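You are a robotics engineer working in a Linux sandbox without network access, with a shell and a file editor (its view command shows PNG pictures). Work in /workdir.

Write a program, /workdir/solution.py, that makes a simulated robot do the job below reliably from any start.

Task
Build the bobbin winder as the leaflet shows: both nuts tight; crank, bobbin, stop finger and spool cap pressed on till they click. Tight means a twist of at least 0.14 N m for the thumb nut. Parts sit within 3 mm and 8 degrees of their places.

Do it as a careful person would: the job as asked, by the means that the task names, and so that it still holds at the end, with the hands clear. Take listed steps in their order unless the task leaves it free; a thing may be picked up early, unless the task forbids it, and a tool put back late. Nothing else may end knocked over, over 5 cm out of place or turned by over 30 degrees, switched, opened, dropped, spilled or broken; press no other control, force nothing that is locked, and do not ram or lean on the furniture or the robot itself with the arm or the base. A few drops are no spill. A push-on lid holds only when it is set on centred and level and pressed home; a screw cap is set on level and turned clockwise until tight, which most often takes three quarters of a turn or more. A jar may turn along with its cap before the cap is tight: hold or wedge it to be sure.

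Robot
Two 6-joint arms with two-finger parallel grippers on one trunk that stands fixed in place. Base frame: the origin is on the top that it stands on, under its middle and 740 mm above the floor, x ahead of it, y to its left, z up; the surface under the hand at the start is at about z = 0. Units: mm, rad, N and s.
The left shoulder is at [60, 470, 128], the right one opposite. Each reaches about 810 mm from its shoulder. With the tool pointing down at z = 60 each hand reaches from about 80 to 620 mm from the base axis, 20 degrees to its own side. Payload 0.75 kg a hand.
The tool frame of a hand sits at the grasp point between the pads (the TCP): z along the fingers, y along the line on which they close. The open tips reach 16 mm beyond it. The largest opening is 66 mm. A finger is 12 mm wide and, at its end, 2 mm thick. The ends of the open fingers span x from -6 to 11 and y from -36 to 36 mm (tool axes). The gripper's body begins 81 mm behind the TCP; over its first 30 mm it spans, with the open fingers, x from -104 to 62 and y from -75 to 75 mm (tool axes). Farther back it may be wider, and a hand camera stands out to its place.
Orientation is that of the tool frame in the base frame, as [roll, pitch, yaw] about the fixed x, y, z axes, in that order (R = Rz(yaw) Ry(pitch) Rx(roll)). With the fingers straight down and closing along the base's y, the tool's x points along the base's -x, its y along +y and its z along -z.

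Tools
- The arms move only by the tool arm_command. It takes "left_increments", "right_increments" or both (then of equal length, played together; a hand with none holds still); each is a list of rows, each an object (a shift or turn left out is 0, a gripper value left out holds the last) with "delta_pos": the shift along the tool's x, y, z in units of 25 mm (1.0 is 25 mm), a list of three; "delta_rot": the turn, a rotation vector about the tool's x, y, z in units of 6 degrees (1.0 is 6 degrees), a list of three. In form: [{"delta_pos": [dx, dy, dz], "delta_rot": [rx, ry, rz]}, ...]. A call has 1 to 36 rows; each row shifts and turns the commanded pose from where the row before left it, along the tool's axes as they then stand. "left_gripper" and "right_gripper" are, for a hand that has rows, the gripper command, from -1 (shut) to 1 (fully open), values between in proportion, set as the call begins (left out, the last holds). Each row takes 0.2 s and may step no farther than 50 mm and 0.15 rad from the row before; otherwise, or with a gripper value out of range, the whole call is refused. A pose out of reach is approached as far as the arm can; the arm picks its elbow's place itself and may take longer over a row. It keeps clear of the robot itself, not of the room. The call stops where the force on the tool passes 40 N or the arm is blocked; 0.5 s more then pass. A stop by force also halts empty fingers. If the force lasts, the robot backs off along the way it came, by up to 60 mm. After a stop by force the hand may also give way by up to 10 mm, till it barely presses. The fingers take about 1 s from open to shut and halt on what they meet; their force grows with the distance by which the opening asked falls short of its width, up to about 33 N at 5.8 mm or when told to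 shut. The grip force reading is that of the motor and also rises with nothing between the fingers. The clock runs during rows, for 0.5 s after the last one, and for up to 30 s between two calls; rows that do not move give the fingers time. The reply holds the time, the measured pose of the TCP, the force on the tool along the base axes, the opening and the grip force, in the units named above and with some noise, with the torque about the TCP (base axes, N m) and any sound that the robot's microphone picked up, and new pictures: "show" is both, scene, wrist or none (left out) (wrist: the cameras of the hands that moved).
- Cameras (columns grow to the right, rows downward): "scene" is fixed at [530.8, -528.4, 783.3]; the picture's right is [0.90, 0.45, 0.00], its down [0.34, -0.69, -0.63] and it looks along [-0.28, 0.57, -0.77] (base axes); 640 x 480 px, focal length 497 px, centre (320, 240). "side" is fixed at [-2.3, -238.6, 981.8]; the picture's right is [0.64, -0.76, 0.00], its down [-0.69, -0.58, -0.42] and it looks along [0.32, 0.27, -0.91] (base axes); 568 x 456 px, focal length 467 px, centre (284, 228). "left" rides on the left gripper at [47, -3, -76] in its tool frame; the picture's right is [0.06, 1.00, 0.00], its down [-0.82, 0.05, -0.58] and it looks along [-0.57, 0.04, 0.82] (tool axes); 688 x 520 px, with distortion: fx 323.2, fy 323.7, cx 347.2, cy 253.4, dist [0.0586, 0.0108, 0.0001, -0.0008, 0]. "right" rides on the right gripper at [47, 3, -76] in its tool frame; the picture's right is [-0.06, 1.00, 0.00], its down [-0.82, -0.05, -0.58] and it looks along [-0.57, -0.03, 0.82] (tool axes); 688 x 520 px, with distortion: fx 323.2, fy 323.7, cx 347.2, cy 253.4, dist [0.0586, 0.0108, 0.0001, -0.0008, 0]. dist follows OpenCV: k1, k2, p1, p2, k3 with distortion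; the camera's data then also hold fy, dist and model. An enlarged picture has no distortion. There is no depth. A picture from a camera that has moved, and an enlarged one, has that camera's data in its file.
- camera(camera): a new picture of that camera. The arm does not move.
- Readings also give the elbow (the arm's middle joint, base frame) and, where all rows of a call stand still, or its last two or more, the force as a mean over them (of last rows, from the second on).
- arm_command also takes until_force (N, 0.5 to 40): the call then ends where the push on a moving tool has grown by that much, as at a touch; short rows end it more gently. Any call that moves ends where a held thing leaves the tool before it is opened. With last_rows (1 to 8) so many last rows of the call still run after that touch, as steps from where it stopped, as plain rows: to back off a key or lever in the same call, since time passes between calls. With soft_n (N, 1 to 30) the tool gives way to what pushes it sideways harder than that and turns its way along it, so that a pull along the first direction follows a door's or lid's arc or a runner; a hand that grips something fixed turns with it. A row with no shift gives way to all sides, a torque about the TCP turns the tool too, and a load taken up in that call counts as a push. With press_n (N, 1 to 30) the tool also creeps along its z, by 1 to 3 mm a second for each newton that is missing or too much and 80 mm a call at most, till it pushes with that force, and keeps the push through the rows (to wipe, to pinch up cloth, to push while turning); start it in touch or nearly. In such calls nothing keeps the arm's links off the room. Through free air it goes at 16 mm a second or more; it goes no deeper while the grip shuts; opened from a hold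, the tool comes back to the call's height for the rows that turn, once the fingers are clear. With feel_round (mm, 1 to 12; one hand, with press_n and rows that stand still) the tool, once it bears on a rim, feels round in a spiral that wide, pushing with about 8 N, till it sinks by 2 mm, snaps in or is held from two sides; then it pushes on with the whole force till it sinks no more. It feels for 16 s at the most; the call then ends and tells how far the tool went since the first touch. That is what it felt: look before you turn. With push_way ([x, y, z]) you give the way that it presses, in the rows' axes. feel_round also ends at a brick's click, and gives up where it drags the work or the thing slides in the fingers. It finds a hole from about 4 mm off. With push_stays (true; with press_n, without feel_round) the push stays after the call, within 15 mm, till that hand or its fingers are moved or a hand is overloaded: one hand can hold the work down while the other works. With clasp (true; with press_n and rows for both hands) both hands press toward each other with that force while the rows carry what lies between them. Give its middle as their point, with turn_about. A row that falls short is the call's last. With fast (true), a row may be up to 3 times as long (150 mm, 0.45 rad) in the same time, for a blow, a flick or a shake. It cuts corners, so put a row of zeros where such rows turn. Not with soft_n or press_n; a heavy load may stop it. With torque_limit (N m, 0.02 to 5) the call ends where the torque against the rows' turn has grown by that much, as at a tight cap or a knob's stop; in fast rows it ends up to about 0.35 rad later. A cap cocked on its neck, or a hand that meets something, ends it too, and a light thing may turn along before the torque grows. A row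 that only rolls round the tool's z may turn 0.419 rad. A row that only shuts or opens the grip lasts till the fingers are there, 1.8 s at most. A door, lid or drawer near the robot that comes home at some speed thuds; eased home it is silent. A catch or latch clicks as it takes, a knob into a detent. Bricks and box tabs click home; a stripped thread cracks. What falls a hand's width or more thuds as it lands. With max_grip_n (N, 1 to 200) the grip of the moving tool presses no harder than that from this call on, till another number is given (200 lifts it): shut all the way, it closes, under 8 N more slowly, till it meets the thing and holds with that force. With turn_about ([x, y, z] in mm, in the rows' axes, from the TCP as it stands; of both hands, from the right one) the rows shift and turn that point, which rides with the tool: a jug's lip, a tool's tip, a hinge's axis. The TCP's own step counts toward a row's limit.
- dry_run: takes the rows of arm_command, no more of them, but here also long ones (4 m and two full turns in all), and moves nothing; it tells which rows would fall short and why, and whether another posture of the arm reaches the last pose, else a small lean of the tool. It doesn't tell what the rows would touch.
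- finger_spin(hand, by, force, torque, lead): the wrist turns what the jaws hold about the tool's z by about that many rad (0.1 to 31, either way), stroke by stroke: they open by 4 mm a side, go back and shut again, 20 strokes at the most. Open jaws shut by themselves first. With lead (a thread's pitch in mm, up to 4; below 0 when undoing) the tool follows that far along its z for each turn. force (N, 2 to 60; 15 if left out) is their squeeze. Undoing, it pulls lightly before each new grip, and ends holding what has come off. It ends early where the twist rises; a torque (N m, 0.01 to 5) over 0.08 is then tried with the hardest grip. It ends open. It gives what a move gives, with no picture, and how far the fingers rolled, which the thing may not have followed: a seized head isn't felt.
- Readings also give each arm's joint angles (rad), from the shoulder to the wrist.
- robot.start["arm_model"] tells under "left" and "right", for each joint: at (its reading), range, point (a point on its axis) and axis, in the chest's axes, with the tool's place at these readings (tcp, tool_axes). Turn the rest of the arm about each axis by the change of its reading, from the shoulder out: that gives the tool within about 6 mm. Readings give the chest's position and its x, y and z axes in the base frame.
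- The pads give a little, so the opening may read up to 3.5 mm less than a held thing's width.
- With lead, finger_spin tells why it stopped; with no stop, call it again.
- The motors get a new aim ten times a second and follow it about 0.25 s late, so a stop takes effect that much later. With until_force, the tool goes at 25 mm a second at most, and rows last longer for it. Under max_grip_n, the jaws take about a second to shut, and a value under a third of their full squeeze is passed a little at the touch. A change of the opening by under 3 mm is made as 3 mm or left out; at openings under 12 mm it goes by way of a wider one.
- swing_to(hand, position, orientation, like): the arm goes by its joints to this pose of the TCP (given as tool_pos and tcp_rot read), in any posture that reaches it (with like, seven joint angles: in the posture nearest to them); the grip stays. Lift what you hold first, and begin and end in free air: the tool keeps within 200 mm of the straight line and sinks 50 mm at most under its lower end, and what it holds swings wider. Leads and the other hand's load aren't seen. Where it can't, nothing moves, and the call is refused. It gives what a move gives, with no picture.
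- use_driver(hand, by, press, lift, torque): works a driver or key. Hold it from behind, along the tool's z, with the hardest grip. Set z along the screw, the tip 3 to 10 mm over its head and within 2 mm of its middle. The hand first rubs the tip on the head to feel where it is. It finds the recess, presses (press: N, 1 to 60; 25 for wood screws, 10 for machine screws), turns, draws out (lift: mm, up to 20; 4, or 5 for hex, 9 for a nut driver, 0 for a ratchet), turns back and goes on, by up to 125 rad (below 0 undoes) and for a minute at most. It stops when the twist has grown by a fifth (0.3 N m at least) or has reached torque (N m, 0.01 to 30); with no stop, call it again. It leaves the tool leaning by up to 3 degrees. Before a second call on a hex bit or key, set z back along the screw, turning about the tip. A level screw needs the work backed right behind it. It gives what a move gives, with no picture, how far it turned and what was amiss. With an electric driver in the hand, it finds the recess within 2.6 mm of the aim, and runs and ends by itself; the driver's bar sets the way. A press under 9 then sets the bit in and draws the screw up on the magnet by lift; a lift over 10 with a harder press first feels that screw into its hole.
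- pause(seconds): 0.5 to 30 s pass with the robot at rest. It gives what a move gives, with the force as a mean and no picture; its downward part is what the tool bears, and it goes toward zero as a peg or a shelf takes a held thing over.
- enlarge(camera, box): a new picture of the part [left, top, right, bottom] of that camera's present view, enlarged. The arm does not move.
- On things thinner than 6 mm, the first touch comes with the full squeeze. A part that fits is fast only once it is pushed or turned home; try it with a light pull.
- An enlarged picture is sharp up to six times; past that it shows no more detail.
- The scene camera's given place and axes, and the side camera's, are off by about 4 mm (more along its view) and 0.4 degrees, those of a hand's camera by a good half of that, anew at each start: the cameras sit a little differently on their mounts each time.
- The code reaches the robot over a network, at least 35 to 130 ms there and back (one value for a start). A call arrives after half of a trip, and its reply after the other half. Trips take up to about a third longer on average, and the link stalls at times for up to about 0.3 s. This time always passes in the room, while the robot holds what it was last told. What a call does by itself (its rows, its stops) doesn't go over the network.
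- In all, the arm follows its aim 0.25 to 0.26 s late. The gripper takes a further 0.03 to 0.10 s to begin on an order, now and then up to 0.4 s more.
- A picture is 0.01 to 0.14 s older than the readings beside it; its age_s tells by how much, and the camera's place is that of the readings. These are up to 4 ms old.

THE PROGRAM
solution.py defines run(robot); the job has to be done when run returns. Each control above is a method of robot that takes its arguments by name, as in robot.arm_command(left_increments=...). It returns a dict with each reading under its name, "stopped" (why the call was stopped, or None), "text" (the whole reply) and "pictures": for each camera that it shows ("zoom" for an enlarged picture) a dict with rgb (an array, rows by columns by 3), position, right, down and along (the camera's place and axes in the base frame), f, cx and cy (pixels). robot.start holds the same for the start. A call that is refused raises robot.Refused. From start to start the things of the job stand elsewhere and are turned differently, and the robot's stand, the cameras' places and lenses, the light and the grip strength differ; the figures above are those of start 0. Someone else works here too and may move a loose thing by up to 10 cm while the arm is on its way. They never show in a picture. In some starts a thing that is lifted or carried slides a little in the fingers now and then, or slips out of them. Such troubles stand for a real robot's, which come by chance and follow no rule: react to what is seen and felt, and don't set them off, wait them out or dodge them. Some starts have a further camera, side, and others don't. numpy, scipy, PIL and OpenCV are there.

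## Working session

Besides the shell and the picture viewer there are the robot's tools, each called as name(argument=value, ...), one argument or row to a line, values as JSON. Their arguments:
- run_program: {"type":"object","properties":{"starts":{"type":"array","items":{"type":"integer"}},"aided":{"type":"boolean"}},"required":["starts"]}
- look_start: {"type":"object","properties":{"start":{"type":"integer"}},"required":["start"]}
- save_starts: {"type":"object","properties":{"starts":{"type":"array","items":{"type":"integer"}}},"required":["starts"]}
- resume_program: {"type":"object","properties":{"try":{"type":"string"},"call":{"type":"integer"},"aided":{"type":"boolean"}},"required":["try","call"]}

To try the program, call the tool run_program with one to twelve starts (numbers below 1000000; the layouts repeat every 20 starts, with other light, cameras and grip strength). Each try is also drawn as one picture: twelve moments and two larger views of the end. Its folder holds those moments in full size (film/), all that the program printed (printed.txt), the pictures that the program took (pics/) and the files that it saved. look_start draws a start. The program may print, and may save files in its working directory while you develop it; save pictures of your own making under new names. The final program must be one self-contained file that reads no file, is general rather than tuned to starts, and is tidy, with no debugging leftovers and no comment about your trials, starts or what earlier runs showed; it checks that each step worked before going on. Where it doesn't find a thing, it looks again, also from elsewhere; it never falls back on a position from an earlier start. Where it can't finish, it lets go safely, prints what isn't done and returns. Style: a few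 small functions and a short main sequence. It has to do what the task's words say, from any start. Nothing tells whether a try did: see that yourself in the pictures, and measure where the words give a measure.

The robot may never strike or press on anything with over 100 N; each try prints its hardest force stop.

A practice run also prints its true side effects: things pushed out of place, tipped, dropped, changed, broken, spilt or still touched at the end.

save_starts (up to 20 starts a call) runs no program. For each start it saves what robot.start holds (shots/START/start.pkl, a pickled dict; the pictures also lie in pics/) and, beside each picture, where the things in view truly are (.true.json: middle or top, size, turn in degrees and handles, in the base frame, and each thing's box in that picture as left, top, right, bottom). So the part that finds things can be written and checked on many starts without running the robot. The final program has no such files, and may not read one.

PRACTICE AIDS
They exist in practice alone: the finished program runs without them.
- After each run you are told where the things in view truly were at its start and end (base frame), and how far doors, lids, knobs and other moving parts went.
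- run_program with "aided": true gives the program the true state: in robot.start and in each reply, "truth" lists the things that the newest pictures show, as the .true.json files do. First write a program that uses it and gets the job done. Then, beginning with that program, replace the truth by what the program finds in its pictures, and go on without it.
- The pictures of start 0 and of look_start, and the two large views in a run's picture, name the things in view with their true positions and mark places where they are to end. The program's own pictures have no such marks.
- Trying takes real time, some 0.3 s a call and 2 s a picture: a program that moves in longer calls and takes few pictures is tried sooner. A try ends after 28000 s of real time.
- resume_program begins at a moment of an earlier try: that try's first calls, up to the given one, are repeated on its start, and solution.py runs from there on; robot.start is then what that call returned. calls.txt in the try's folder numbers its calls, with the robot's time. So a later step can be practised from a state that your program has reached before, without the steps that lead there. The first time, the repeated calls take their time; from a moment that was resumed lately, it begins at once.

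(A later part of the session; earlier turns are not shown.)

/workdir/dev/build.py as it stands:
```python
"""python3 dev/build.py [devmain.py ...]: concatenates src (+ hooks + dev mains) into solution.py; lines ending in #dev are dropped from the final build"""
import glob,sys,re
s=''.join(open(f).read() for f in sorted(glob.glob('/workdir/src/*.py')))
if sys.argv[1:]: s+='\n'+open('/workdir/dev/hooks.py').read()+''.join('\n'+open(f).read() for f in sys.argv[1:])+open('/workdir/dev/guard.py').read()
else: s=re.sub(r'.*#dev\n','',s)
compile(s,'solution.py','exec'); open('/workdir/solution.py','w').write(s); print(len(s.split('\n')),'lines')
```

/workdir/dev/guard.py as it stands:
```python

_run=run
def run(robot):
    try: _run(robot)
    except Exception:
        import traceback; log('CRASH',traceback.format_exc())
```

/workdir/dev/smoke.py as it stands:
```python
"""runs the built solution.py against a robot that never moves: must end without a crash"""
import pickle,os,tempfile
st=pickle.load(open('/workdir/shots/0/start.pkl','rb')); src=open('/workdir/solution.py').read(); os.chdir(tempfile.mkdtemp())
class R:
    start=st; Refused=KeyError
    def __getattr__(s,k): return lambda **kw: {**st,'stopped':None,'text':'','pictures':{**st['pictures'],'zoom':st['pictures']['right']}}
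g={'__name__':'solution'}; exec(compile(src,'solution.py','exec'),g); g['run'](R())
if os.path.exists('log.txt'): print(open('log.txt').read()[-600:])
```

```bash
cd /workdir && cat src/75_find.py src/60_calib.py | grep -v '#dev$'
```

```text
# ------------------------------------------------------------------ finding the parts

Suspect = namedtuple("Suspect", "thing shape attitude handicap")
TABLE_TOP = [block(0, 0, 900, 900, -1, 0)]
TABLE = np.stack(np.meshgrid(np.arange(-70, 580, CELL), np.arange(-600, 600, CELL), 0.0), -1)[:, :, 0]
# Fingertips, yaw and lean of the left hand for views that cover its half of the table.
SURVEY = [((300, 510, 220), 0), ((260, 210, 260), 0.8), ((100, 110, 260), 0), ((260, 110, 260), 1.57),
          ((260, 160, 260), 0)]
# The roll and pitch with which fallen parts come to rest, and a handicap for each: a leaning fit
# is freer than the others, while undersides and shiny flanks show their edges less.
SIDE, HEAD, LEANING = (0, 1.57, 0), (3.14, 0, 0), (0, 0.42, 0.08)
FALLEN = [(CRANK, [(1.54, 0.08, 0), (-1.54, 0.08, 0)]), (STOP, [(1.57, 0.17, 0), (-1.57, 0.17, 0)]),
          (PLATE, [(0.42, 0, 0.08), (-0.42, 0, 0.08)]), (SPINDLE, [SIDE, (0, 1.77, 0)]),
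          (NUT, [SIDE, (3.14, 0, -0.15), LEANING]), (BOBBIN, [(0, 1.57, -0.1), LEANING]),
          (HUB, [(0, 1.9, 0), HEAD, LEANING]), (CAP, [(0, 2.15, 0), HEAD, LEANING]),
          (WHEEL, [(0, 2.13, 0), LEANING]), (TYRE, [SIDE, LEANING]),
          *((shape, [SIDE]) for shape in (GUIDE, PIN, SPOOL))]


def attitudes(part):
    """The part in each way that it may rest. Untouched parts but for the crank stand upright."""
    ways = [(0, 0, 0)]
    if part.touched or part.shape is CRANK:
        ways += next((ways for shape, ways in FALLEN if shape is part.shape), [LEANING])
    for *turn, handicap in ways:
        T = pose(turn=Rotation.from_euler("xy", turn).as_matrix())
        yield Suspect(part, part.shape, part.grounded(T), handicap)


def suspects(bench):
    """All that is still to be found."""
    found = [Suspect(rest, rest.laden(), np.eye(4), 0) for rest in bench.rests if rest.T is None]
    lost = {id(part.shape): part for part in bench.parts[::-1]
            if part.T is None and not part.rest and not part.fitted}
    return found + [suspect for part in lost.values() for suspect in attitudes(part)]


def boards(bench):
    """What the missing things may lie on, as pairs of shape and pose."""
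    fallen = any(suspect.thing.touched for suspect in suspects(bench))
    raised = [(shape, T) for shape, T in bench.things() if fallen and shape in (BASE, PLATE, PIN_REST)]
    return [(TABLE_TOP, np.eye(4))] + raised


def hidden_floor(view, things, level):
    """The cells of a level floor that these things hide from the camera, with a margin."""
    mask = np.zeros(TABLE.shape[:2], np.uint8)
    for shape, T in things:
        for solid in shape:
            sight = apply(T, cloud([solid], 12)) - view.eye
            flat = view.eye[:2] + sight[:, :2] * (view.eye[2] - level) / np.maximum(-sight[:, 2:], 40)
            cells = ((flat - TABLE[0, 0, :2]) / CELL).round().astype(np.int32)
            cv2.fillConvexPoly(mask, cv2.convexHull(cells), 1)
    return cv2.dilate(mask, np.ones((7, 7))) > 0


def patches(bench, view, board, at):
    """The outlines of what the picture shows on a board besides the known things."""
    radius, level = np.add(board[0].profile[-1], (0, at[2, 3]))
    floor = TABLE + level * UP
    things = [(shape[1:] if shape is board else shape, T) for shape, T in bench.things()]
    shade = cv2.GaussianBlur(np.log(view.rgb + 25), (0, 0), 1.2)
    slope = np.hypot(cv2.Sobel(shade, -1, 1, 0), cv2.Sobel(shade, -1, 0, 1)).max(2) / 8
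    near = norm(floor - view.eye, axis=2) < min(1.6 * view.eye[2], 500)
    near &= (np.abs(apply(inv(at), floor))[..., :2] - radius + 4.5 < (board[0].hx, board[0].hy)).all(2)
    busy = (view.sample(slope, view.pixels(floor)) > 0.03) & view.sees(floor) & near
    busy = (busy & ~hidden_floor(view, things, level)).astype(np.uint8)
    busy = cv2.morphologyEx(busy, cv2.MORPH_CLOSE, np.ones((3, 3)))
    outlines = cv2.findContours(busy, cv2.RETR_EXTERNAL, cv2.CHAIN_APPROX_NONE)[0]
    outlines = [floor[line[:, 0, 1], line[:, 0, 0]].astype(np.float32) for line in outlines]
    outlines = [line for line in outlines if min(cv2.minAreaRect(line[:, :2].copy())[1]) > 9]
    return sorted(outlines, key=len, reverse=True)


def paints(view):
    """The paint that each pixel shows."""
    r, g, b = np.moveaxis(np.log(tints(view) + 0.03), -1, 0)
    return np.select([r - g > 0.4, b - r > 0.4, g - b > 0.2, g < -1.1, g > 0.1],
                     [RED, BLUE, YELLOW, DARK, PLAIN | YELLOW], PLAIN)


def silhouette(view, shape, T):
    mask = np.zeros(view.blind.shape, np.uint8)
    for solid in shape:
        for span in zip(solid.profile, solid.profile[1:]):
            pixels = view.pixels(apply(T, cloud([solid._replace(profile=span)], 4)))
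            cv2.fillConvexPoly(mask, cv2.convexHull(pixels.round().astype(np.int32)), 1)
    return mask


def blemish(view, painted, suspect, T):
    """How much speaks against a suspect at T: strange paint on it, its paint round it on the
    table, or that the picture does not show it whole. On the base it mirrors strange paint."""
    inside, points = silhouette(view, suspect.shape, T), apply(T, cloud(suspect.shape))
    rim = cv2.dilate(inside, np.ones((7, 7))) > cv2.dilate(inside, np.ones((3, 3)))
    own, raised = suspect.thing.paints, points[:, 2].min() > 6
    strange = ((painted & own == 0) & (inside > 0)).sum() / max(inside.sum(), 1)
    spilt = ((painted & own > 0) & (painted & PLAIN == 0) & rim).sum() / max(rim.sum(), 1)
    hidden = 1 - view.sees(points).mean()
    allowed = 0.4 if raised else 0.02 if own & PLAIN else 0.2
    return 2 * max(strange - allowed, 0) + max(spilt - 0.1, 0) * (not raised) + 2 * max(hidden - 0.05, 0)


def lodged(view, ground, part, T):
    """T, brought along the line of sight till the part is clear of the ground."""
    sight = view.eye - middle_of(part.shape, T)
    poses = (pose(rise * sight / sight[2]) @ T for rise in range(0, 25, 2))
    return next((T for T in poses if ground.depth(apply(T, part.points)) < 1), T)


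def match(view, patch, suspect, ground):
    """The suspect's likeliest pose in a patch, and how well its edges match there."""
    attitude = lifted(suspect.attitude, patch[0, 2])
    points = apply(attitude, cloud(suspect.shape))
    middle, radius = cv2.minEnclosingCircle(points[:, :2].astype(np.float32))
    centre, extent = cv2.minEnclosingCircle(patch[:, :2].copy())
    if not (0.3 if suspect.thing.touched else 0.55) * radius < extent < radius + 70:
        return attitude, 0
    centre = view.on_level(view.pixels(np.r_[centre, patch[0, 2]]), points[:, 2].mean())[0]
    reach = abs(extent - radius) + 8
    turns = any(solid.hx for solid in suspect.shape) or askew(attitude)
    step = max(reach / (12 if turns else 25), radius / 30, 1)
    yaws = np.linspace(0, 2 * np.pi, int(2.5 * radius / step) if turns else 1, False)
    start = pose((-middle[0], -middle[1], 0)) @ attitude

    def edges(view, T):
        return view.edges(suspect.shape, T, max(radius / 25, 0.7))

    T = best_match([view], edges, [upright(*centre[:2], 0, yaw) @ start for yaw in yaws], reach, step)[0]
    leaning = 0.2 < tilt_of(T) < 0.8
    if suspect.thing.touched and not leaning:
        T = lodged(view, ground, suspect.thing, T)
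    pivot, found = apply(T @ inv(start), (0, 0, patch[0, 2])), []
    propped = leaning or suspect.shape is PLATE
    free = leeway(3, 6) if propped else leeway((3, 3, 1.5), (0.5, 0.5, 5 * turns))
    for turn in [0, np.pi] if radius > 60 else [0]:
        guess = best_match([view], edges, [nudged(T, np.r_[0, 0, 0, 0, 0, turn], pivot)], step, step / 2)[0]
        fit = fit_edges([view], edges, guess, free, (step, step / 2, 0.5, 0.3), pivot)
        found.append(best_match([view], edges, [fit.T], 0, 0.5))
    return max(found, key=lambda pair: pair[1])


def identify(bench, wide, painted, view, patch, least):
    """Tells which missing thing a patch shows, if any, and notes its place."""
    taken, ground, best = Relief(bench.things(), 0), bench.ground(), (least, None, None)
    for suspect in suspects(bench):
        T, score = match(wide if suspect.shape is PLATE else view, patch, suspect, ground)
        middle = middle_of(suspect.shape, T)
        score -= suspect.handicap + 0.1 * missed(suspect.thing, middle)
        if score > best[0] and taken.depth(middle[None]) < 0:
            score -= blemish(wide, painted, suspect, T)
            best = max(best, (score, suspect.thing, T), key=lambda found: found[0])
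    if best[1]:
        best[1].place(best[2])


def search(bench, arm, least):
    """Looks for the missing things among what the hand's camera shows."""
    wide, tried = arm.look(), []
    painted = paints(wide)
    while suspects(bench) and len(tried) < 20:
        fresh = [patch for board in boards(bench) for patch in patches(bench, wide, *board)
                 if all(norm(patch.mean(0) - place) > 6 for place in tried)]
        if not fresh:
            return
        tried.append(fresh[0].mean(0))
        view = arm.zoom(wide, around(fresh[0], 12))
        identify(bench, wide, painted, view, fresh[0], least)


def make_way(bench, arm):
    """Gets the other arm out of this one's way, and this one's fingers clear of things."""
    for other in bench.arms:
        if other is not arm and not other.parked:
            park(other, bench.things())
    points = apply(arm.hand, np.vstack([hand_cloud(width) for width in (0, 22, 44, 66)]))
    depth = Relief(bench.things(), 4).depth(points)
    if depth > -4:
        arm.rise(depth + 8, 10)
    arm.sync()


def look_from(bench, arm, poses, least):
    """Searches from one pose after the other for as long as something is missing. A thing is
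    taken as found where it matches at least so well."""
    things = bench.things() + UNKNOWN
    relief, points = Relief(things, 12), hand_cloud(66)
    for T in poses:
        if suspects(bench) and arm.posture(T) is not None and relief.depth(apply(T, points)) < -10:
            make_way(bench, arm)
            if arm.width < 60:
                arm.grip(66)
            travel(arm, T, things)
            search(bench, arm, least)


def survey(bench):
    """Searches the whole table, if need be again from other sides and less strictly."""
    for turn, least in ((0, 0.5), (0.6, 0.41), (-0.6, 0.35)):
        for arm in bench.arms:
            poses = [hand_at((x, y * arm.sign, z - 80 * abs(turn)), (yaw + turn) * arm.sign, 0.5)
                     for (x, y, z), yaw in SURVEY]
            look_from(bench, arm, poses, least)


def look_round(bench, spot):
    """Searches round a spot on the table from several sides."""
    arm = min(bench.arms, key=lambda arm: norm(arm.shoulder - spot))
    ways = [[arm.viewpoint(spot, 270, yaw * arm.sign, lean) for lean in (0.4, 0.1, -0.2, -0.5, 0.7)]
            for yaw in (0, -1.57, 1.57, -0.8, 0.8, -2.4)]
    ways = [[T for T in way if arm.posture(T) is not None][:1] for way in ways]
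    look_from(bench, arm, sum(ways, [])[:4], 0.43)


def look_afresh(bench, spot):
    """Searches round a spot, not trusting the places of the things there: a fall may shift them."""
    loose = bench.rests + [part for part in bench.parts if not (part.rest or part.fitted)]
    near = {thing: thing.T for thing in loose if thing.T is not None and norm(thing.T[:3, 3] - spot) < 150}
    for thing in near:
        thing.place(None)
    look_round(bench, spot)
    for thing, T in near.items():
        thing.place(T if thing.T is None else thing.T)


def find(bench, part):
    """Makes sure that the part's place is known: searches where it was last, then all over. One
    that does not stand near its last place may have been knocked over."""
    if part.T is not None and not part.rest and missed(part, middle_of(part.shape, part.T)) > 1:
        part.lose(part.T[:3, 3])
    for look in look_round, look_afresh:
        if part.T is None and part.last is not None:
            look(bench, part.last * (1, 1, 0))
            if part.T is None:
                part.touched = part.fallen = True
    if part.T is None:
        survey(bench)
    if part.T is None and part.rest:
        part.rest = None
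        find(bench, part)
    if part.T is None:
        raise Failure(f"the {part.name} was not found")

# ------------------------------------------------------------------ learning the arms' errors

# Of the six joints' readings, and of the place and tilt of the arm's foot.
LIKELY_ERRORS = np.array([0.025, 0.012, 0.015, 0.06, 0.035, 0.04, 5, 3, 0.7, 0.003, 0.003])


def tints(view):
    """The picture's colours as shares of the table's colour."""
    rgb = cv2.GaussianBlur(view.rgb, (0, 0), 0.8)
    some = rgb[::4, ::4][~view.blind[::4, ::4]]
    light = some.sum(1)
    return rgb / np.median(some[light > 0.75 * np.percentile(light, 70)], axis=0)


def spot_base(view):
    """A first pose of the base from its green patch, or None."""
    r, g, b = np.moveaxis(tints(view), -1, 0)
    green = ((g > 1.2 * r + 0.01) & (g > 0.92 * b) & (g < 0.8) & ~view.blind).astype(np.uint8)
    patches = [view.on_level(c[:, 0], 14)[:, :2].astype(np.float32)
               for c in cv2.findContours(green, cv2.RETR_EXTERNAL, cv2.CHAIN_APPROX_NONE)[0]]
    patches = [p for p in patches if 60 < p[:, 0].mean() < 460 and abs(p[:, 1].mean()) < 300]
    patch = max(patches, key=cv2.contourArea, default=None)
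    if patch is None or cv2.contourArea(patch) < 4000:
        return None
    centre, size, angle = cv2.minAreaRect(patch)
    return upright(*centre, 0, (np.radians(angle) + np.pi / 2 * (size[0] < size[1])) % np.pi - np.pi / 2)


def bare_base(view, T):
    return view.edges(BASE, T, 1)


def fit_base(view, guesses, scales, edges=bare_base):
    """The best fit of the base to a view whose camera may be far off."""
    fits = []
    for T in guesses:
        T = fit_edges([view], lambda v, T: v.edges(BASE[:1], T, 2), T, leeway(10, 4), scales, view.eye).T
        fits.append(fit_edges([view], edges, T, leeway(5, 2), (2, 1.5, 1, 0.5, 0.3), view.eye))
    return max(fits, key=lambda fit: fit.share)


def reconcile(arms, sights, base):
    """Sets the arms' errors so that all sights agree on one base, and gives its pose."""
    def placed(p):
        for arm, errors in zip(arms, p[3:].reshape(2, -1) * LIKELY_ERRORS):
            arm.offsets = errors[:6]
            arm.root = nudged(np.eye(4), np.r_[errors[6:], 0], arm.shoulder)
        return upright(p[0], p[1], 0, p[2])

    def misses(p):
        T = placed(p)
        return np.concatenate([p[3:]] + [weight @ gap(arm.chain(read + arm.offsets)[0] @ arm.mount, T @ seen)
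                                         for arm, read, seen, weight in sights])

    start = np.r_[base[:2, 3], yaw_of(base), np.zeros(2 * len(LIKELY_ERRORS))]
    return placed(least_squares(misses, start, x_scale="jac", loss="soft_l1", f_scale=2).x)


def sight_of(arm, view, fit):
    """What a view of the base tells about the arm. The view is then in the base's frame."""
    view.T, spread = inv(fit.T) @ view.T, fit.spread + leeway(0.5, 0.1) ** 2
    return arm, arm.read, view.T, np.linalg.cholesky(np.linalg.inv(spread)).T


def find_leaflet(views):
    """The pose of the leaflet behind the base, and how well its border matches there."""
    corners = np.array([(133, -210, 266), (0, -210, 0), (0, 210, 0), (133, 210, 266)], float)
    border = np.vstack([segment(a, b, 6) for a, b in zip(corners, corners[1:])])

    def edges(view, T):
        rows = moved(T, border)
        return rows[view.sees(rows[:, :3])]

    guesses = [upright(x, y, 0, yaw) for x in (230, 260, 290) for y in range(-90, 91, 30)
               for yaw in np.linspace(-0.1, 0.1, 11)]
    return best_match(views, edges, guesses, 15, 3)


UNKNOWN = [(FIXTURES + [block(250, 0, 400, 700, 0, 95)], np.eye(4))]


def park(arm, things=UNKNOWN):
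    arm.sync()
    travel(arm, hand_at((300, 380 * arm.sign, 170), 0), things)


def first_sight(arm, edges=bare_base, least=0.68):
    """Looks for the base from high above till its whole shape fits."""
    spots = [(250, 0), (150, 0), (350, 0), (250, 120 * arm.sign)] * 3
    target, yaw = spots.pop(0), 0.0
    for _ in range(10):
        T = arm.viewpoint(np.r_[target, 16], 340, yaw, 0.1, -0.4 * arm.sign)
        if arm.posture(T) is not None:
            arm.go(T)
        view = arm.look()
        guess = spot_base(view)
        if guess is not None:
            fit = fit_base(view, [guess, guess @ upright(0, 0, 0, np.pi)], (6, 4, 3), edges)
            if fit.share > least:
                return view, fit
        if guess is None or norm(guess[:2, 3] - target) < 15:
            target = spots.pop(0)
        else:
            target, yaw = guess[:2, 3], yaw_of(guess)
    raise Failure("the base was not found")


def calibrate(arms):
    """Finds the base and the leaflet, and by looking from several postures the arms' errors."""
    sights, leaflets = [], []
    for arm in arms:
        view, fit = first_sight(arm)
        sights.append(sight_of(arm, view, fit))
        views, base = [view], reconcile(arms, sights, fit.T)
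        for distance, yaw, lean, roll in ((210, 0, -0.1, 0.1), (230, 0.9, -0.45, 0), (290, 1.6, -0.55, 0),
                                          (220, 1.2, 0, 0), (220, -0.5, -0.1, 0.3), (200, 0.2, 0.1, 0)):
            T = arm.viewpoint(apply(base, (0, 0, 16)), distance, -yaw * arm.sign, lean, -roll * arm.sign)
            if arm.posture(T) is not None:
                arm.go(T)
                view = arm.look()
                fit = fit_base(view, [base], (4, 3))
                if fit.share > 0.68:
                    sights.append(sight_of(arm, view, fit))
                    views.append(view)
                    base = reconcile(arms, sights, base)
        leaflets.append(find_leaflet(views))
        park(arm)
    return base, base @ max(leaflets, key=lambda found: found[1])[0]
```

```bash
cd /workdir && export OMP_NUM_THREADS=1 && cat dev/resume.txt; python3 dev/build.py && python3 -W ignore dev/smoke.py 2>&1 | tail -5; grep -n "log(\|#dev\|open(\|pickle\|VERBOSE\|truth" solution.py; cp solution.py dev/solution_072.bak; md5sum solution.py; python3 -m pyflakes solution.py 2>&1 | head
```

```text
2041 lines
Stopped: the base was not found
Not fitted: drive wheel, idler hub, rubber tyre, spindle, bridge plate, thumb nut, thumb nut, bobbin, crank, stop finger, thread guide, spool pin, felt pad, thread spool, spool cap
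1312:    shade = cv2.GaussianBlur(np.log(view.rgb + 25), (0, 0), 1.2)
1327:    r, g, b = np.moveaxis(np.log(tints(view) + 0.03), -1, 0)
1645:    blue = (np.log(blue / green) * view.sees(points)).mean(1)
305f25e6c4918c9a329756c16fb6f237  solution.py
python3.13: No module named pyflakes
```

run_program(
  starts=[192,193,194,195,196,197,198,199,220,221,222,223],
)

```text
start 192: the program ran to its end; ended at 1639 s after 1105 calls; force stops 0; side effects: none; picture: runs/072_start192/film.png
truly, at the start (base frame, mm): drive wheel middle [41.0, -242.0, 24.0], turned -60.0 degrees; idler hub middle [439.0, 54.0, 7.0], turned -14.0 degrees; rubber tyre middle [412.0, 265.0, 5.0], turned -7.0 degrees; spindle middle [247.0, 230.0, 23.0], turned 58.0 degrees; bridge plate middle [414.0, -123.0, 16.0], turned -101.0 degrees; spool pin middle [363.0, 80.0, 49.0], turned -91.0 degrees; felt pad middle [365.0, 184.0, 20.0], turned -91.0 degrees; thread spool middle [170.0, 89.0, 26.0], turned -176.0 degrees; thread guide middle [364.0, 132.0, 32.0], turned -91.0 degrees; thumb nut middle [356.0, -19.0, 7.0], turned 172.0 degrees; thumb nut middle [215.0, -484.0, 7.0], turned 103.0 degrees; crank middle [248.0, -251.0, 8.0], turned -4.0 degrees; bobbin middle [217.0, 99.0, 6.0], turned 3.0 degrees; stop finger middle [331.0, -246.0, 6.0], turned -77.0 degrees; spool cap middle [269.0, -386.0, 6.0], turned 112.0 degrees; pin rest middle [364.0, 132.0, 13.0], turned -91.0 degrees
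truly, at the end (base frame, mm): drive wheel middle [243.0, -131.0, 42.0], turned -87.0 degrees; idler hub middle [241.0, -88.0, 25.0], turned 10.0 degrees; rubber tyre middle [241.0, -88.0, 26.0], turned 127.0 degrees; spindle middle [240.0, -63.0, 41.0], turned 32.0 degrees; bridge plate middle [243.0, -105.0, 38.0], turned -87.0 degrees; spool pin middle [268.0, 10.0, 57.0], turned -121.0 degrees; felt pad middle [268.0, 10.0, 32.0], turned -132.0 degrees; thread spool middle [268.0, 10.0, 60.0], turned -174.0 degrees; thread guide middle [283.0, -22.0, 40.0], turned -87.0 degrees; thumb nut middle [238.0, -35.0, 48.0], turned 123.0 degrees; thumb nut middle [246.0, -176.0, 48.0], turned 143.0 degrees; crank middle [244.0, -147.0, 73.0], turned -87.0 degrees; bobbin middle [240.0, -63.0, 56.0], turned 98.0 degrees; stop finger middle [267.0, -62.0, 56.0], turned -85.0 degrees; spool cap middle [268.0, 10.0, 93.0], turned 163.0 degrees; pin rest middle [365.0, 128.0, 13.0], turned -91.0 degrees
idler hub: the fingers missed the idler hub
crank: the crank has swung in the fingers
The bobbin winder is built.

start 193: the program ran to its end; ended at 1786 s after 1184 calls; force stops 0; side effects: none; picture: runs/072_start193/film.png
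truly, at the start (base frame, mm): drive wheel middle [83.0, -249.0, 24.0], turned 139.0 degrees; idler hub middle [445.0, -35.0, 7.0], turned -82.0 degrees; rubber tyre middle [239.0, 315.0, 5.0], turned 20.0 degrees; spindle middle [242.0, 137.0, 23.0], turned -131.0 degrees; bridge plate middle [335.0, 23.0, 16.0], turned -112.0 degrees; spool pin middle [357.0, 173.0, 49.0], turned -88.0 degrees; felt pad middle [354.0, 277.0, 20.0], turned -88.0 degrees; thread spool middle [420.0, 306.0, 26.0], turned -165.0 degrees; thread guide middle [355.0, 225.0, 32.0], turned -88.0 degrees; thumb nut middle [317.0, -201.0, 7.0], turned -108.0 degrees; thumb nut middle [355.0, -289.0, 7.0], turned -175.0 degrees; crank middle [475.0, -297.0, 8.0], turned 18.0 degrees; bobbin middle [277.0, 230.0, 6.0], turned 36.0 degrees; stop finger middle [166.0, -205.0, 6.0], turned 98.0 degrees; spool cap middle [376.0, -113.0, 6.0], turned -83.0 degrees; bridge rest middle [335.0, 24.0, 6.0], turned -112.0 degrees
truly, at the end (base frame, mm): drive wheel middle [195.0, -79.0, 42.0], turned 130.0 degrees; idler hub middle [194.0, -36.0, 25.0], turned 25.0 degrees; rubber tyre middle [194.0, -36.0, 26.0], turned -20.0 degrees; spindle middle [194.0, -11.0, 41.0], turned -146.0 degrees; bridge plate middle [195.0, -53.0, 38.0], turned -89.0 degrees; spool pin middle [224.0, 61.0, 57.0], turned -122.0 degrees; felt pad middle [225.0, 61.0, 32.0], turned -149.0 degrees; thread spool middle [224.0, 61.0, 60.0], turned 151.0 degrees; thread guide middle [239.0, 29.0, 40.0], turned -89.0 degrees; thumb nut middle [193.0, 17.0, 48.0], turned -137.0 degrees; crank middle [196.0, -95.0, 73.0], turned -88.0 degrees; bobbin middle [194.0, -11.0, 56.0], turned 4.0 degrees; stop finger middle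 [221.0, -10.0, 56.0], turned -89.0 degrees; spool cap middle [224.0, 61.0, 93.0], turned -52.0 degrees; pin rest middle [358.0, 219.0, 13.0], turned -89.0 degrees; thread cone middle [600.0, 475.0, 57.0], turned -20.0 degrees
The bobbin winder is built.

start 194: the program ran to its end; ended at 1830 s after 1268 calls; force stops 0; side effects: none; picture: runs/072_start194/film.png
truly, at the start (base frame, mm): drive wheel middle [266.0, -149.0, 24.0], turned 174.0 degrees; idler hub middle [193.0, 212.0, 7.0], turned 165.0 degrees; rubber tyre middle [39.0, 161.0, 5.0], turned 73.0 degrees; spindle middle [368.0, -37.0, 23.0], turned 39.0 degrees; bridge plate middle [286.0, 32.0, 16.0], turned -97.0 degrees; spool pin middle [306.0, 171.0, 49.0], turned -97.0 degrees; felt pad middle [319.0, 274.0, 20.0], turned -97.0 degrees; thread spool middle [164.0, 349.0, 26.0], turned -69.0 degrees; thread guide middle [312.0, 223.0, 32.0], turned -97.0 degrees; thumb nut middle [364.0, -231.0, 7.0], turned -52.0 degrees; thumb nut middle [268.0, -224.0, 7.0], turned 38.0 degrees; crank middle [-28.0, -252.0, 8.0], turned 136.0 degrees; bobbin middle [352.0, 96.0, 6.0], turned -38.0 degrees; stop finger middle [94.0, -4.0, 6.0], turned 4.0 degrees; spool cap middle [120.0, -294.0, 6.0], turned 34.0 degrees; leaflet middle [508.0, 49.0, 133.0], turned -91.0 degrees
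truly, at the end (base frame, mm): drive wheel middle [155.0, -18.0, 42.0], turned -170.0 degrees; idler hub middle [155.0, 25.0, 25.0], turned 138.0 degrees; rubber tyre middle [155.0, 25.0, 26.0], turned 78.0 degrees; spindle middle [155.0, 51.0, 41.0], turned 73.0 degrees; bridge plate middle [155.0, 8.0, 38.0], turned -90.0 degrees; spool pin middle [187.0, 122.0, 57.0], turned -120.0 degrees; felt pad middle [97.0, 305.0, 17.0], turned -59.0 degrees; thread spool middle [164.0, 349.0, 26.0], turned -69.0 degrees; thread guide middle [201.0, 89.0, 40.0], turned -90.0 degrees; thumb nut middle [155.0, 79.0, 48.0], turned -177.0 degrees; thumb nut middle [155.0, -63.0, 48.0], turned 58.0 degrees; crank middle [155.0, -34.0, 73.0], turned -90.0 degrees; bobbin middle [155.0, 51.0, 56.0], turned -67.0 degrees; stop finger middle [182.0, 50.0, 56.0], turned -88.0 degrees; spool cap middle [120.0, -294.0, 6.0], turned 34.0 degrees; pin rest middle [313.0, 223.0, 13.0], turned -97.0 degrees
felt pad: stopped in row 11 (left hand): the held thing left the tool; the commanded pose is now the measured one
Stopped: the felt pad was not found
Not fitted: felt pad, thread spool, spool cap

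start 195: the program ran to its end; ended at 2296 s after 1461 calls; force stops 1, the hardest at 40 N; side effects: none; picture: runs/072_start195/film.png
truly, at the start (base frame, mm): drive wheel middle [216.0, -232.0, 24.0], turned -31.0 degrees; idler hub middle [508.0, 213.0, 7.0], turned 180.0 degrees; rubber tyre middle [425.0, 348.0, 5.0], turned -21.0 degrees; spindle middle [216.0, 182.0, 23.0], turned 152.0 degrees; bridge plate middle [323.0, -40.0, 16.0], turned -87.0 degrees; spool pin middle [423.0, 159.0, 49.0], turned -88.0 degrees; felt pad middle [420.0, 263.0, 20.0], turned -88.0 degrees; thread spool middle [-3.0, 105.0, 26.0], turned -172.0 degrees; thread guide middle [422.0, 211.0, 32.0], turned -88.0 degrees; thumb nut middle [128.0, -115.0, 7.0], turned 58.0 degrees; thumb nut middle [89.0, -314.0, 7.0], turned -37.0 degrees; crank middle [293.0, -342.0, 8.0], turned -68.0 degrees; bobbin middle [336.0, 93.0, 6.0], turned 126.0 degrees; stop finger middle [140.0, -221.0, 6.0], turned 35.0 degrees; spool cap middle [395.0, -227.0, 6.0], turned 157.0 degrees; pin rest middle [422.0, 211.0, 13.0], turned -88.0 degrees
truly, at the end (base frame, mm): drive wheel middle [197.0, -84.0, 42.0], turned -11.0 degrees; idler hub middle [195.0, -41.0, 25.0], turned -161.0 degrees; rubber tyre middle [195.0, -41.0, 26.0], turned -94.0 degrees; spindle middle [194.0, -15.0, 41.0], turned 143.0 degrees; bridge plate middle [196.0, -59.0, 38.0], turned -87.0 degrees; spool pin middle [423.0, 159.0, 49.0], turned -88.0 degrees; felt pad middle [420.0, 263.0, 20.0], turned -88.0 degrees; thread spool middle [-3.0, 105.0, 26.0], turned -172.0 degrees; thread guide middle [422.0, 211.0, 32.0], turned -88.0 degrees; thumb nut middle [192.0, 13.0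, 48.0], turned 42.0 degrees; thumb nut middle [200.0, -129.0, 48.0], turned -55.0 degrees; crank middle [225.0, -80.0, 37.0], turned -71.0 degrees; bobbin middle [194.0, -15.0, 56.0], turned 115.0 degrees; stop finger middle [140.0, -221.0, 6.0], turned 35.0 degrees; spool cap middle [395.0, -227.0, 6.0], turned 157.0 degrees; pin rest middle [422.0, 211.0, 13.0], turned -88.0 degrees
spindle: stopped in row 1 (left hand): the force on the tool passed its limit at 40 N (the readings are from after the stop); the commanded pose is now the measured one
crank: the crank is not where it was
crank: the crank is not where it was
crank: the crank is not where it was
Stopped: the crank was not found
Not fitted: crank, stop finger, thread guide, spool pin, felt pad, thread spool, spool cap

start 196: the program ran to its end; ended at 1770 s after 1166 calls; force stops 0; side effects: none; picture: runs/072_start196/film.png
truly, at the start (base frame, mm): drive wheel middle [287.0, -237.0, 24.0], turned 40.0 degrees; idler hub middle [54.0, 111.0, 7.0], turned -66.0 degrees; rubber tyre middle [195.0, 537.0, 5.0], turned 62.0 degrees; spindle middle [407.0, 308.0, 23.0], turned 87.0 degrees; bridge plate middle [343.0, 43.0, 16.0], turned -116.0 degrees; spool pin middle [306.0, 260.0, 49.0], turned -105.0 degrees; felt pad middle [334.0, 360.0, 20.0], turned -105.0 degrees; thread spool middle [210.0, 246.0, 26.0], turned -77.0 degrees; thread guide middle [320.0, 310.0, 32.0], turned -105.0 degrees; thumb nut middle [441.0, -180.0, 7.0], turned -65.0 degrees; thumb nut middle [213.0, -212.0, 7.0], turned 54.0 degrees; crank middle [440.0, -12.0, 8.0], turned 53.0 degrees; bobbin middle [429.0, 206.0, 6.0], turned -137.0 degrees; stop finger middle [183.0, -141.0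, 6.0], turned 38.0 degrees; spool cap middle [394.0, -110.0, 6.0], turned -108.0 degrees; bridge rest middle [343.0, 44.0, 6.0], turned -116.0 degrees
truly, at the end (base frame, mm): drive wheel middle [203.0, 32.0, 42.0], turned 67.0 degrees; idler hub middle [203.0, 75.0, 25.0], turned -83.0 degrees; rubber tyre middle [203.0, 74.0, 26.0], turned -56.0 degrees; spindle middle [203.0, 100.0, 41.0], turned 38.0 degrees; bridge plate middle [203.0, 57.0, 38.0], turned -90.0 degrees; spool pin middle [236.0, 171.0, 57.0], turned -120.0 degrees; felt pad middle [236.0, 171.0, 32.0], turned -17.0 degrees; thread spool middle [236.0, 171.0, 60.0], turned 9.0 degrees; thread guide middle [250.0, 138.0, 40.0], turned -91.0 degrees; thumb nut middle [204.0, 129.0, 48.0], turned -35.0 degrees; thumb nut middle [203.0, -13.0, 48.0], turned 57.0 degrees; crank middle [203.0, 16.0, 73.0], turned -90.0 degrees; bobbin middle [203.0, 100.0, 56.0], turned 174.0 degrees; stop finger middle [231.0, 100.0, 56.0], turned -88.0 degrees; spool cap middle [236.0, 171.0, 93.0], turned -66.0 degrees; pin rest middle [320.0, 309.0, 13.0], turned -105.0 degrees
thread spool: the thread spool is not where it was
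The bobbin winder is built.

start 197: the program ran to its end; ended at 1810 s after 1232 calls; force stops 0; side effects: none; picture: runs/072_start197/film.png
truly, at the start (base frame, mm): drive wheel middle [250.0, -286.0, 24.0], turned 59.0 degrees; idler hub middle [433.0, 114.0, 7.0], turned 17.0 degrees; rubber tyre middle [209.0, 312.0, 5.0], turned -79.0 degrees; spindle middle [81.0, 259.0, 23.0], turned 59.0 degrees; bridge plate middle [324.0, 66.0, 16.0], turned -80.0 degrees; spool pin middle [338.0, 198.0, 49.0], turned -91.0 degrees; felt pad middle [340.0, 302.0, 20.0], turned -91.0 degrees; thread spool middle [165.0, 249.0, 26.0], turned -14.0 degrees; thread guide middle [339.0, 250.0, 32.0], turned -91.0 degrees; thumb nut middle [284.0, -217.0, 7.0], turned -43.0 degrees; thumb nut middle [328.0, -141.0, 7.0], turned -67.0 degrees; crank middle [410.0, -10.0, 8.0], turned 132.0 degrees; bobbin middle [426.0, 271.0, 6.0], turned 7.0 degrees; stop finger middle [77.0, 11.0, 6.0], turned -61.0 degrees; spool cap middle [434.0, -134.0, 6.0], turned -43.0 degrees; bridge rest middle [323.0, 67.0, 6.0], turned -80.0 degrees
truly, at the end (base frame, mm): drive wheel middle [200.0, 27.0, 42.0], turned 87.0 degrees; idler hub middle [200.0, 71.0, 25.0], turned -12.0 degrees; rubber tyre middle [200.0, 70.0, 26.0], turned -125.0 degrees; spindle middle [201.0, 96.0, 41.0], turned 56.0 degrees; bridge plate middle [201.0, 53.0, 38.0], turned -91.0 degrees; spool pin middle [234.0, 167.0, 57.0], turned -101.0 degrees; felt pad middle [234.0, 166.0, 32.0], turned -150.0 degrees; thread spool middle [233.0, 167.0, 60.0], turned -16.0 degrees; thread guide middle [247.0, 133.0, 40.0], turned -91.0 degrees; thumb nut middle [201.0, 124.0,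 48.0], turned -22.0 degrees; thumb nut middle [199.0, -18.0, 48.0], turned -63.0 degrees; crank middle [199.0, 12.0, 73.0], turned -91.0 degrees; bobbin middle [201.0, 96.0, 56.0], turned -24.0 degrees; stop finger middle [228.0, 96.0, 56.0], turned -90.0 degrees; spool cap middle [234.0, 167.0, 93.0], turned 1.0 degrees; pin rest middle [340.0, 250.0, 13.0], turned -91.0 degrees
The bobbin winder is built.

start 198: the program ran to its end; ended at 1583 s after 1062 calls; force stops 0; side effects: none; picture: runs/072_start198/film.png
truly, at the start (base frame, mm): drive wheel middle [311.0, -199.0, 24.0], turned 116.0 degrees; idler hub middle [87.0, 213.0, 7.0], turned 146.0 degrees; rubber tyre middle [220.0, 285.0, 5.0], turned 114.0 degrees; spindle middle [457.0, 310.0, 23.0], turned -71.0 degrees; bridge plate middle [318.0, -29.0, 16.0], turned -93.0 degrees; spool pin middle [337.0, 102.0, 49.0], turned -99.0 degrees; felt pad middle [353.0, 204.0, 20.0], turned -99.0 degrees; thread spool middle [224.0, 410.0, 26.0], turned 107.0 degrees; thread guide middle [345.0, 153.0, 32.0], turned -99.0 degrees; thumb nut middle [216.0, -354.0, 7.0], turned -35.0 degrees; thumb nut middle [398.0, -192.0, 7.0], turned -36.0 degrees; crank middle [155.0, -222.0, 8.0], turned 125.0 degrees; bobbin middle [508.0, 280.0, 6.0], turned 28.0 degrees; stop finger middle [403.0, -19.0, 6.0], turned 121.0 degrees; spool cap middle [446.0, -291.0, 6.0], turned 110.0 degrees; bridge rest middle [318.0, -28.0, 6.0], turned -93.0 degrees
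truly, at the end (base frame, mm): drive wheel middle [201.0, -72.0, 42.0], turned 147.0 degrees; idler hub middle [201.0, -29.0, 25.0], turned 152.0 degrees; spindle middle [201.0, -3.0, 41.0], turned -129.0 degrees; bridge plate middle [202.0, -46.0, 38.0], turned -90.0 degrees; spool pin middle [232.0, 68.0, 57.0], turned -116.0 degrees; felt pad middle [232.0, 68.0, 32.0], turned -149.0 degrees; thread spool middle [232.0, 68.0, 60.0], turned 62.0 degrees; thread guide middle [246.0, 35.0, 40.0], turned -89.0 degrees; thumb nut middle [202.0, -117.0, 48.0], turned -22.0 degrees; thumb nut middle [200.0, 25.0, 48.0], turned -31.0 degrees; crank middle [201.0, -88.0, 73.0], turned -90.0 degrees; bobbin middle [201.0, -3.0, 56.0], turned 60.0 degrees; stop finger middle [228.0, -3.0, 56.0], turned -89.0 degrees; spool cap middle [232.0, 68.0, 93.0], turned 150.0 degrees; pin rest middle [346.0, 149.0, 13.0], turned -100.0 degrees; thread cone middle [600.0, 475.0, 57.0], turned -20.0 degrees
The bobbin winder is built.

start 199: the program ran to its end; ended at 1609 s after 1119 calls; force stops 0; side effects: none; picture: runs/072_start199/film.png
truly, at the start (base frame, mm): drive wheel middle [78.0, -255.0, 24.0], turned 152.0 degrees; idler hub middle [443.0, 161.0, 7.0], turned 19.0 degrees; rubber tyre middle [83.0, 211.0, 5.0], turned 174.0 degrees; spindle middle [384.0, 211.0, 23.0], turned -7.0 degrees; bridge plate middle [396.0, 1.0, 16.0], turned -101.0 degrees; spool pin middle [312.0, 248.0, 49.0], turned -70.0 degrees; felt pad middle [276.0, 346.0, 20.0], turned -70.0 degrees; thread spool middle [499.0, 312.0, 26.0], turned -140.0 degrees; thread guide middle [294.0, 297.0, 32.0], turned -70.0 degrees; thumb nut middle [487.0, -14.0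, 7.0], turned -80.0 degrees; thumb nut middle [185.0, -102.0, 7.0], turned -166.0 degrees; crank middle [267.0, -263.0, 8.0], turned 21.0 degrees; bobbin middle [379.0, 438.0, 6.0], turned -30.0 degrees; stop finger middle [246.0, -145.0, 6.0], turned -30.0 degrees; spool cap middle [291.0, -374.0, 6.0], turned 16.0 degrees; winder base middle [270.0, 30.0, 29.0], turned -90.0 degrees
truly, at the end (base frame, mm): drive wheel middle [254.0, -14.0, 42.0], turned 119.0 degrees; idler hub middle [254.0, 29.0, 25.0], turned 2.0 degrees; rubber tyre middle [254.0, 29.0, 26.0], turned 170.0 degrees; spindle middle [255.0, 54.0, 41.0], turned -51.0 degrees; bridge plate middle [255.0, 12.0, 38.0], turned -90.0 degrees; spool pin middle [287.0, 125.0, 57.0], turned -94.0 degrees; felt pad middle [287.0, 125.0, 32.0], turned 30.0 degrees; thread spool middle [287.0, 125.0, 60.0], turned 174.0 degrees; thread guide middle [301.0, 92.0, 40.0], turned -90.0 degrees; thumb nut middle [255.0, 82.0, 48.0], turned -66.0 degrees; thumb nut middle [254.0, -60.0, 48.0], turned 168.0 degrees; crank middle [254.0, -30.0, 73.0], turned -90.0 degrees; bobbin middle [255.0, 54.0, 56.0], turned -103.0 degrees; stop finger middle [282.0, 54.0, 56.0], turned -88.0 degrees; spool cap middle [287.0, 125.0, 93.0], turned 89.0 degrees; pin rest middle [296.0, 295.0, 13.0], turned -70.0 degrees
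The bobbin winder is built.

start 220: the program ran to its end; ended at 1569 s after 1029 calls; force stops 0; side effects: none; picture: runs/072_start220/film.png
truly, at the start (base frame, mm): drive wheel middle [409.0, -213.0, 24.0], turned -56.0 degrees; idler hub middle [338.0, 364.0, 7.0], turned 83.0 degrees; rubber tyre middle [362.0, 229.0, 5.0], turned -157.0 degrees; spindle middle [430.0, 352.0, 23.0], turned 24.0 degrees; bridge plate middle [338.0, -53.0, 16.0], turned -100.0 degrees; spool pin middle [296.0, 150.0, 49.0], turned -89.0 degrees; felt pad middle [294.0, 254.0, 20.0], turned -89.0 degrees; thread spool middle [203.0, 394.0, 26.0], turned -97.0 degrees; thread guide middle [295.0, 202.0, 32.0], turned -89.0 degrees; thumb nut middle [481.0, -251.0, 7.0], turned 100.0 degrees; bobbin middle [325.0, 68.0, 6.0], turned 76.0 degrees; stop finger middle [277.0, -193.0, 6.0], turned -72.0 degrees; spool cap middle [59.0, -181.0, 6.0], turned -130.0 degrees; bridge rest middle [338.0, -52.0, 6.0], turned -100.0 degrees; pin rest middle [295.0, 202.0, 13.0], turned -89.0 degrees; winder base middle [220.0, -20.0, 29.0], turned -90.0 degrees
truly, at the end (base frame, mm): drive wheel middle [200.0, -74.0, 42.0], turned -8.0 degrees; idler hub middle [198.0, -32.0, 25.0], turned 13.0 degrees; rubber tyre middle [198.0, -32.0, 26.0], turned 161.0 degrees; spindle middle [197.0, -6.0, 41.0], turned -32.0 degrees; bridge plate middle [199.0, -48.0, 38.0], turned -88.0 degrees; spool pin middle [226.0, 67.0, 57.0], turned -95.0 degrees; felt pad middle [226.0, 66.0, 32.0], turned 32.0 degrees; thread spool middle [226.0, 66.0, 60.0], turned -140.0 degrees; thread guide middle [241.0, 34.0, 40.0], turned -87.0 degrees; thumb nut middle [196.0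, 22.0, 48.0], turned -84.0 degrees; thumb nut middle [202.0, -120.0, 48.0], turned 153.0 degrees; crank middle [200.0, -90.0, 73.0], turned -87.0 degrees; bobbin middle [197.0, -6.0, 56.0], turned 62.0 degrees; stop finger middle [225.0, -5.0, 56.0], turned -84.0 degrees; spool cap middle [226.0, 67.0, 93.0], turned -144.0 degrees; pin rest middle [295.0, 200.0, 13.0], turned -89.0 degrees
The bobbin winder is built.

start 221: the program ran to its end; ended at 1840 s after 1239 calls; force stops 0; side effects: none; picture: runs/072_start221/film.png
truly, at the start (base frame, mm): drive wheel middle [405.0, -365.0, 24.0], turned -83.0 degrees; idler hub middle [133.0, 292.0, 7.0], turned 68.0 degrees; rubber tyre middle [193.0, 203.0, 5.0], turned -76.0 degrees; spindle middle [443.0, 161.0, 23.0], turned -126.0 degrees; bridge plate middle [366.0, 75.0, 16.0], turned -88.0 degrees; spool pin middle [347.0, 249.0, 49.0], turned -85.0 degrees; felt pad middle [338.0, 353.0, 20.0], turned -85.0 degrees; thread spool middle [440.0, 271.0, 26.0], turned -18.0 degrees; thread guide middle [343.0, 301.0, 32.0], turned -85.0 degrees; thumb nut middle [106.0, -141.0, 7.0], turned 42.0 degrees; thumb nut middle [427.0, -126.0, 7.0], turned 151.0 degrees; crank middle [459.0, -55.0, 8.0], turned -8.0 degrees; bobbin middle [467.0, -3.0, 6.0], turned -31.0 degrees; spool cap middle [331.0, -250.0, 6.0], turned -41.0 degrees; bridge rest middle [366.0, 76.0, 6.0], turned -88.0 degrees; winder base middle [270.0, 30.0, 29.0], turned -90.0 degrees
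truly, at the end (base frame, mm): drive wheel middle [255.0, -15.0, 42.0], turned 8.0 degrees; rubber tyre middle [255.0, 28.0, 26.0], turned -101.0 degrees; spindle middle [255.0, 54.0, 41.0], turned -154.0 degrees; bridge plate middle [255.0, 11.0, 38.0], turned -90.0 degrees; spool pin middle [287.0, 125.0, 57.0], turned -106.0 degrees; felt pad middle [287.0, 125.0, 32.0], turned -150.0 degrees; thread spool middle [287.0, 125.0, 60.0], turned -47.0 degrees; thread guide middle [301.0, 92.0, 40.0], turned -90.0 degrees; thumb nut middle [255.0, -60.0, 48.0], turned -132.0 degrees; thumb nut middle [255.0, 82.0, 48.0], turned 170.0 degrees; crank middle [255.0, -31.0, 73.0], turned -90.0 degrees; bobbin middle [255.0, 54.0, 56.0], turned -33.0 degrees; stop finger middle [282.0, 54.0, 56.0], turned -94.0 degrees; spool cap middle [287.0, 125.0, 93.0], turned 4.0 degrees; pin rest middle [345.0, 298.0, 13.0], turned -85.0 degrees; bridge rest middle [366.0, 76.0, 6.0], turned -88.0 degrees
drive wheel: the drive wheel is not where it was
bobbin: the fingers did not get to the bobbin
The bobbin winder is built.

start 222: the program ran to its end; ended at 1818 s after 1254 calls; force stops 0; side effects: none; picture: runs/072_start222/film.png
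truly, at the start (base frame, mm): drive wheel middle [424.0, -408.0, 24.0], turned 165.0 degrees; idler hub middle [376.0, -52.0, 7.0], turned 179.0 degrees; rubber tyre middle [429.0, -37.0, 5.0], turned -53.0 degrees; spindle middle [290.0, 199.0, 23.0], turned -159.0 degrees; bridge plate middle [372.0, -198.0, 16.0], turned -64.0 degrees; spool pin middle [357.0, 36.0, 49.0], turned -89.0 degrees; felt pad middle [356.0, 140.0, 20.0], turned -89.0 degrees; thread spool middle [252.0, 135.0, 26.0], turned 22.0 degrees; thread guide middle [356.0, 88.0, 32.0], turned -89.0 degrees; thumb nut middle [199.0, -506.0, 7.0], turned 75.0 degrees; thumb nut middle [105.0, -160.0, 7.0], turned 3.0 degrees; crank middle [329.0, -433.0, 8.0], turned -150.0 degrees; bobbin middle [184.0, 230.0, 6.0], turned -6.0 degrees; stop finger middle [227.0, -334.0, 6.0], turned -83.0 degrees; spool cap middle [255.0, -420.0, 6.0], turned -151.0 degrees; pin rest middle [356.0, 88.0, 13.0], turned -89.0 degrees
truly, at the end (base frame, mm): drive wheel middle [198.0, -179.0, 42.0], turned -148.0 degrees; idler hub middle [195.0, -137.0, 25.0], turned 48.0 degrees; rubber tyre middle [195.0, -137.0, 26.0], turned -25.0 degrees; spindle middle [194.0, -111.0, 41.0], turned -169.0 degrees; bridge plate middle [196.0, -154.0, 38.0], turned -87.0 degrees; spool pin middle [223.0, -38.0, 57.0], turned -102.0 degrees; felt pad middle [223.0, -39.0, 32.0], turned -118.0 degrees; thread spool middle [223.0, -38.0, 60.0], turned -159.0 degrees; thread guide middle [238.0, -70.0, 40.0], turned -87.0 degrees; thumb nut middle [200.0, -225.0, 48.0], turned 147.0 degrees; thumb nut middle [193.0, -83.0, 48.0], turned -63.0 degrees; crank middle [198.0, -195.0, 73.0], turned -87.0 degrees; bobbin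 middle [194.0, -111.0, 56.0], turned 151.0 degrees; stop finger middle [222.0, -110.0, 56.0], turned -88.0 degrees; spool cap middle [223.0, -38.0, 93.0], turned -103.0 degrees; bridge rest middle [372.0, -197.0, 6.0], turned -64.0 degrees
thumb nut: the thumb nut is not where it was
The bobbin winder is built.

start 223: the program ran to its end; ended at 1812 s after 1214 calls; force stops 0; side effects: none; picture: runs/072_start223/film.png
truly, at the start (base frame, mm): drive wheel middle [445.0, -398.0, 24.0], turned -63.0 degrees; idler hub middle [469.0, 110.0, 7.0], turned -45.0 degrees; rubber tyre middle [179.0, 83.0, 5.0], turned -136.0 degrees; spindle middle [328.0, 304.0, 23.0], turned -13.0 degrees; bridge plate middle [406.0, -43.0, 16.0], turned -90.0 degrees; spool pin middle [407.0, 93.0, 49.0], turned -85.0 degrees; felt pad middle [398.0, 197.0, 20.0], turned -85.0 degrees; thread spool middle [123.0, -12.0, 26.0], turned 86.0 degrees; thread guide middle [403.0, 145.0, 32.0], turned -85.0 degrees; thumb nut middle [231.0, -403.0, 7.0], turned -140.0 degrees; thumb nut middle [390.0, -325.0, 7.0], turned 85.0 degrees; crank middle [92.0, -240.0, 8.0], turned -53.0 degrees; bobbin middle [371.0, -164.0, 6.0], turned 36.0 degrees; stop finger middle [259.0, -286.0, 6.0], turned 79.0 degrees; spool cap middle [447.0, -267.0, 6.0], turned 103.0 degrees; winder base middle [270.0, -70.0, 29.0], turned -90.0 degrees
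truly, at the end (base frame, mm): drive wheel middle [250.0, -125.0, 42.0], turned -14.0 degrees; idler hub middle [248.0, -82.0, 25.0], turned -170.0 degrees; rubber tyre middle [248.0, -82.0, 26.0], turned 97.0 degrees; spindle middle [246.0, -57.0, 41.0], turned -55.0 degrees; bridge plate middle [249.0, -99.0, 38.0], turned -86.0 degrees; spool pin middle [273.0, 17.0, 57.0], turned -101.0 degrees; felt pad middle [273.0, 16.0, 32.0], turned -132.0 degrees; thread spool middle [273.0, 16.0, 60.0], turned 91.0 degrees; thread guide middle [289.0, -15.0, 40.0], turned -86.0 degrees; thumb nut middle [253.0, -170.0, 48.0], turned -125.0 degrees; thumb nut middle [244.0, -29.0, 48.0], turned 103.0 degrees; crank middle [252.0, -141.0, 73.0], turned -83.0 degrees; bobbin middle [246.0, -57.0, 56.0], turned 66.0 degrees; stop finger middle [273.0, -55.0, 56.0], turned -87.0 degrees; spool cap middle [273.0, 17.0, 93.0], turned 137.0 degrees; pin rest middle [403.0, 145.0, 13.0], turned -85.0 degrees
idler hub: the fingers missed the idler hub
idler hub: the fingers missed the idler hub
rubber tyre: stopped in row 1 (right hand): the held thing left the tool; the commanded pose is now the measured one
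rubber tyre: the fingers missed the rubber tyre
The bobbin winder is built.
```

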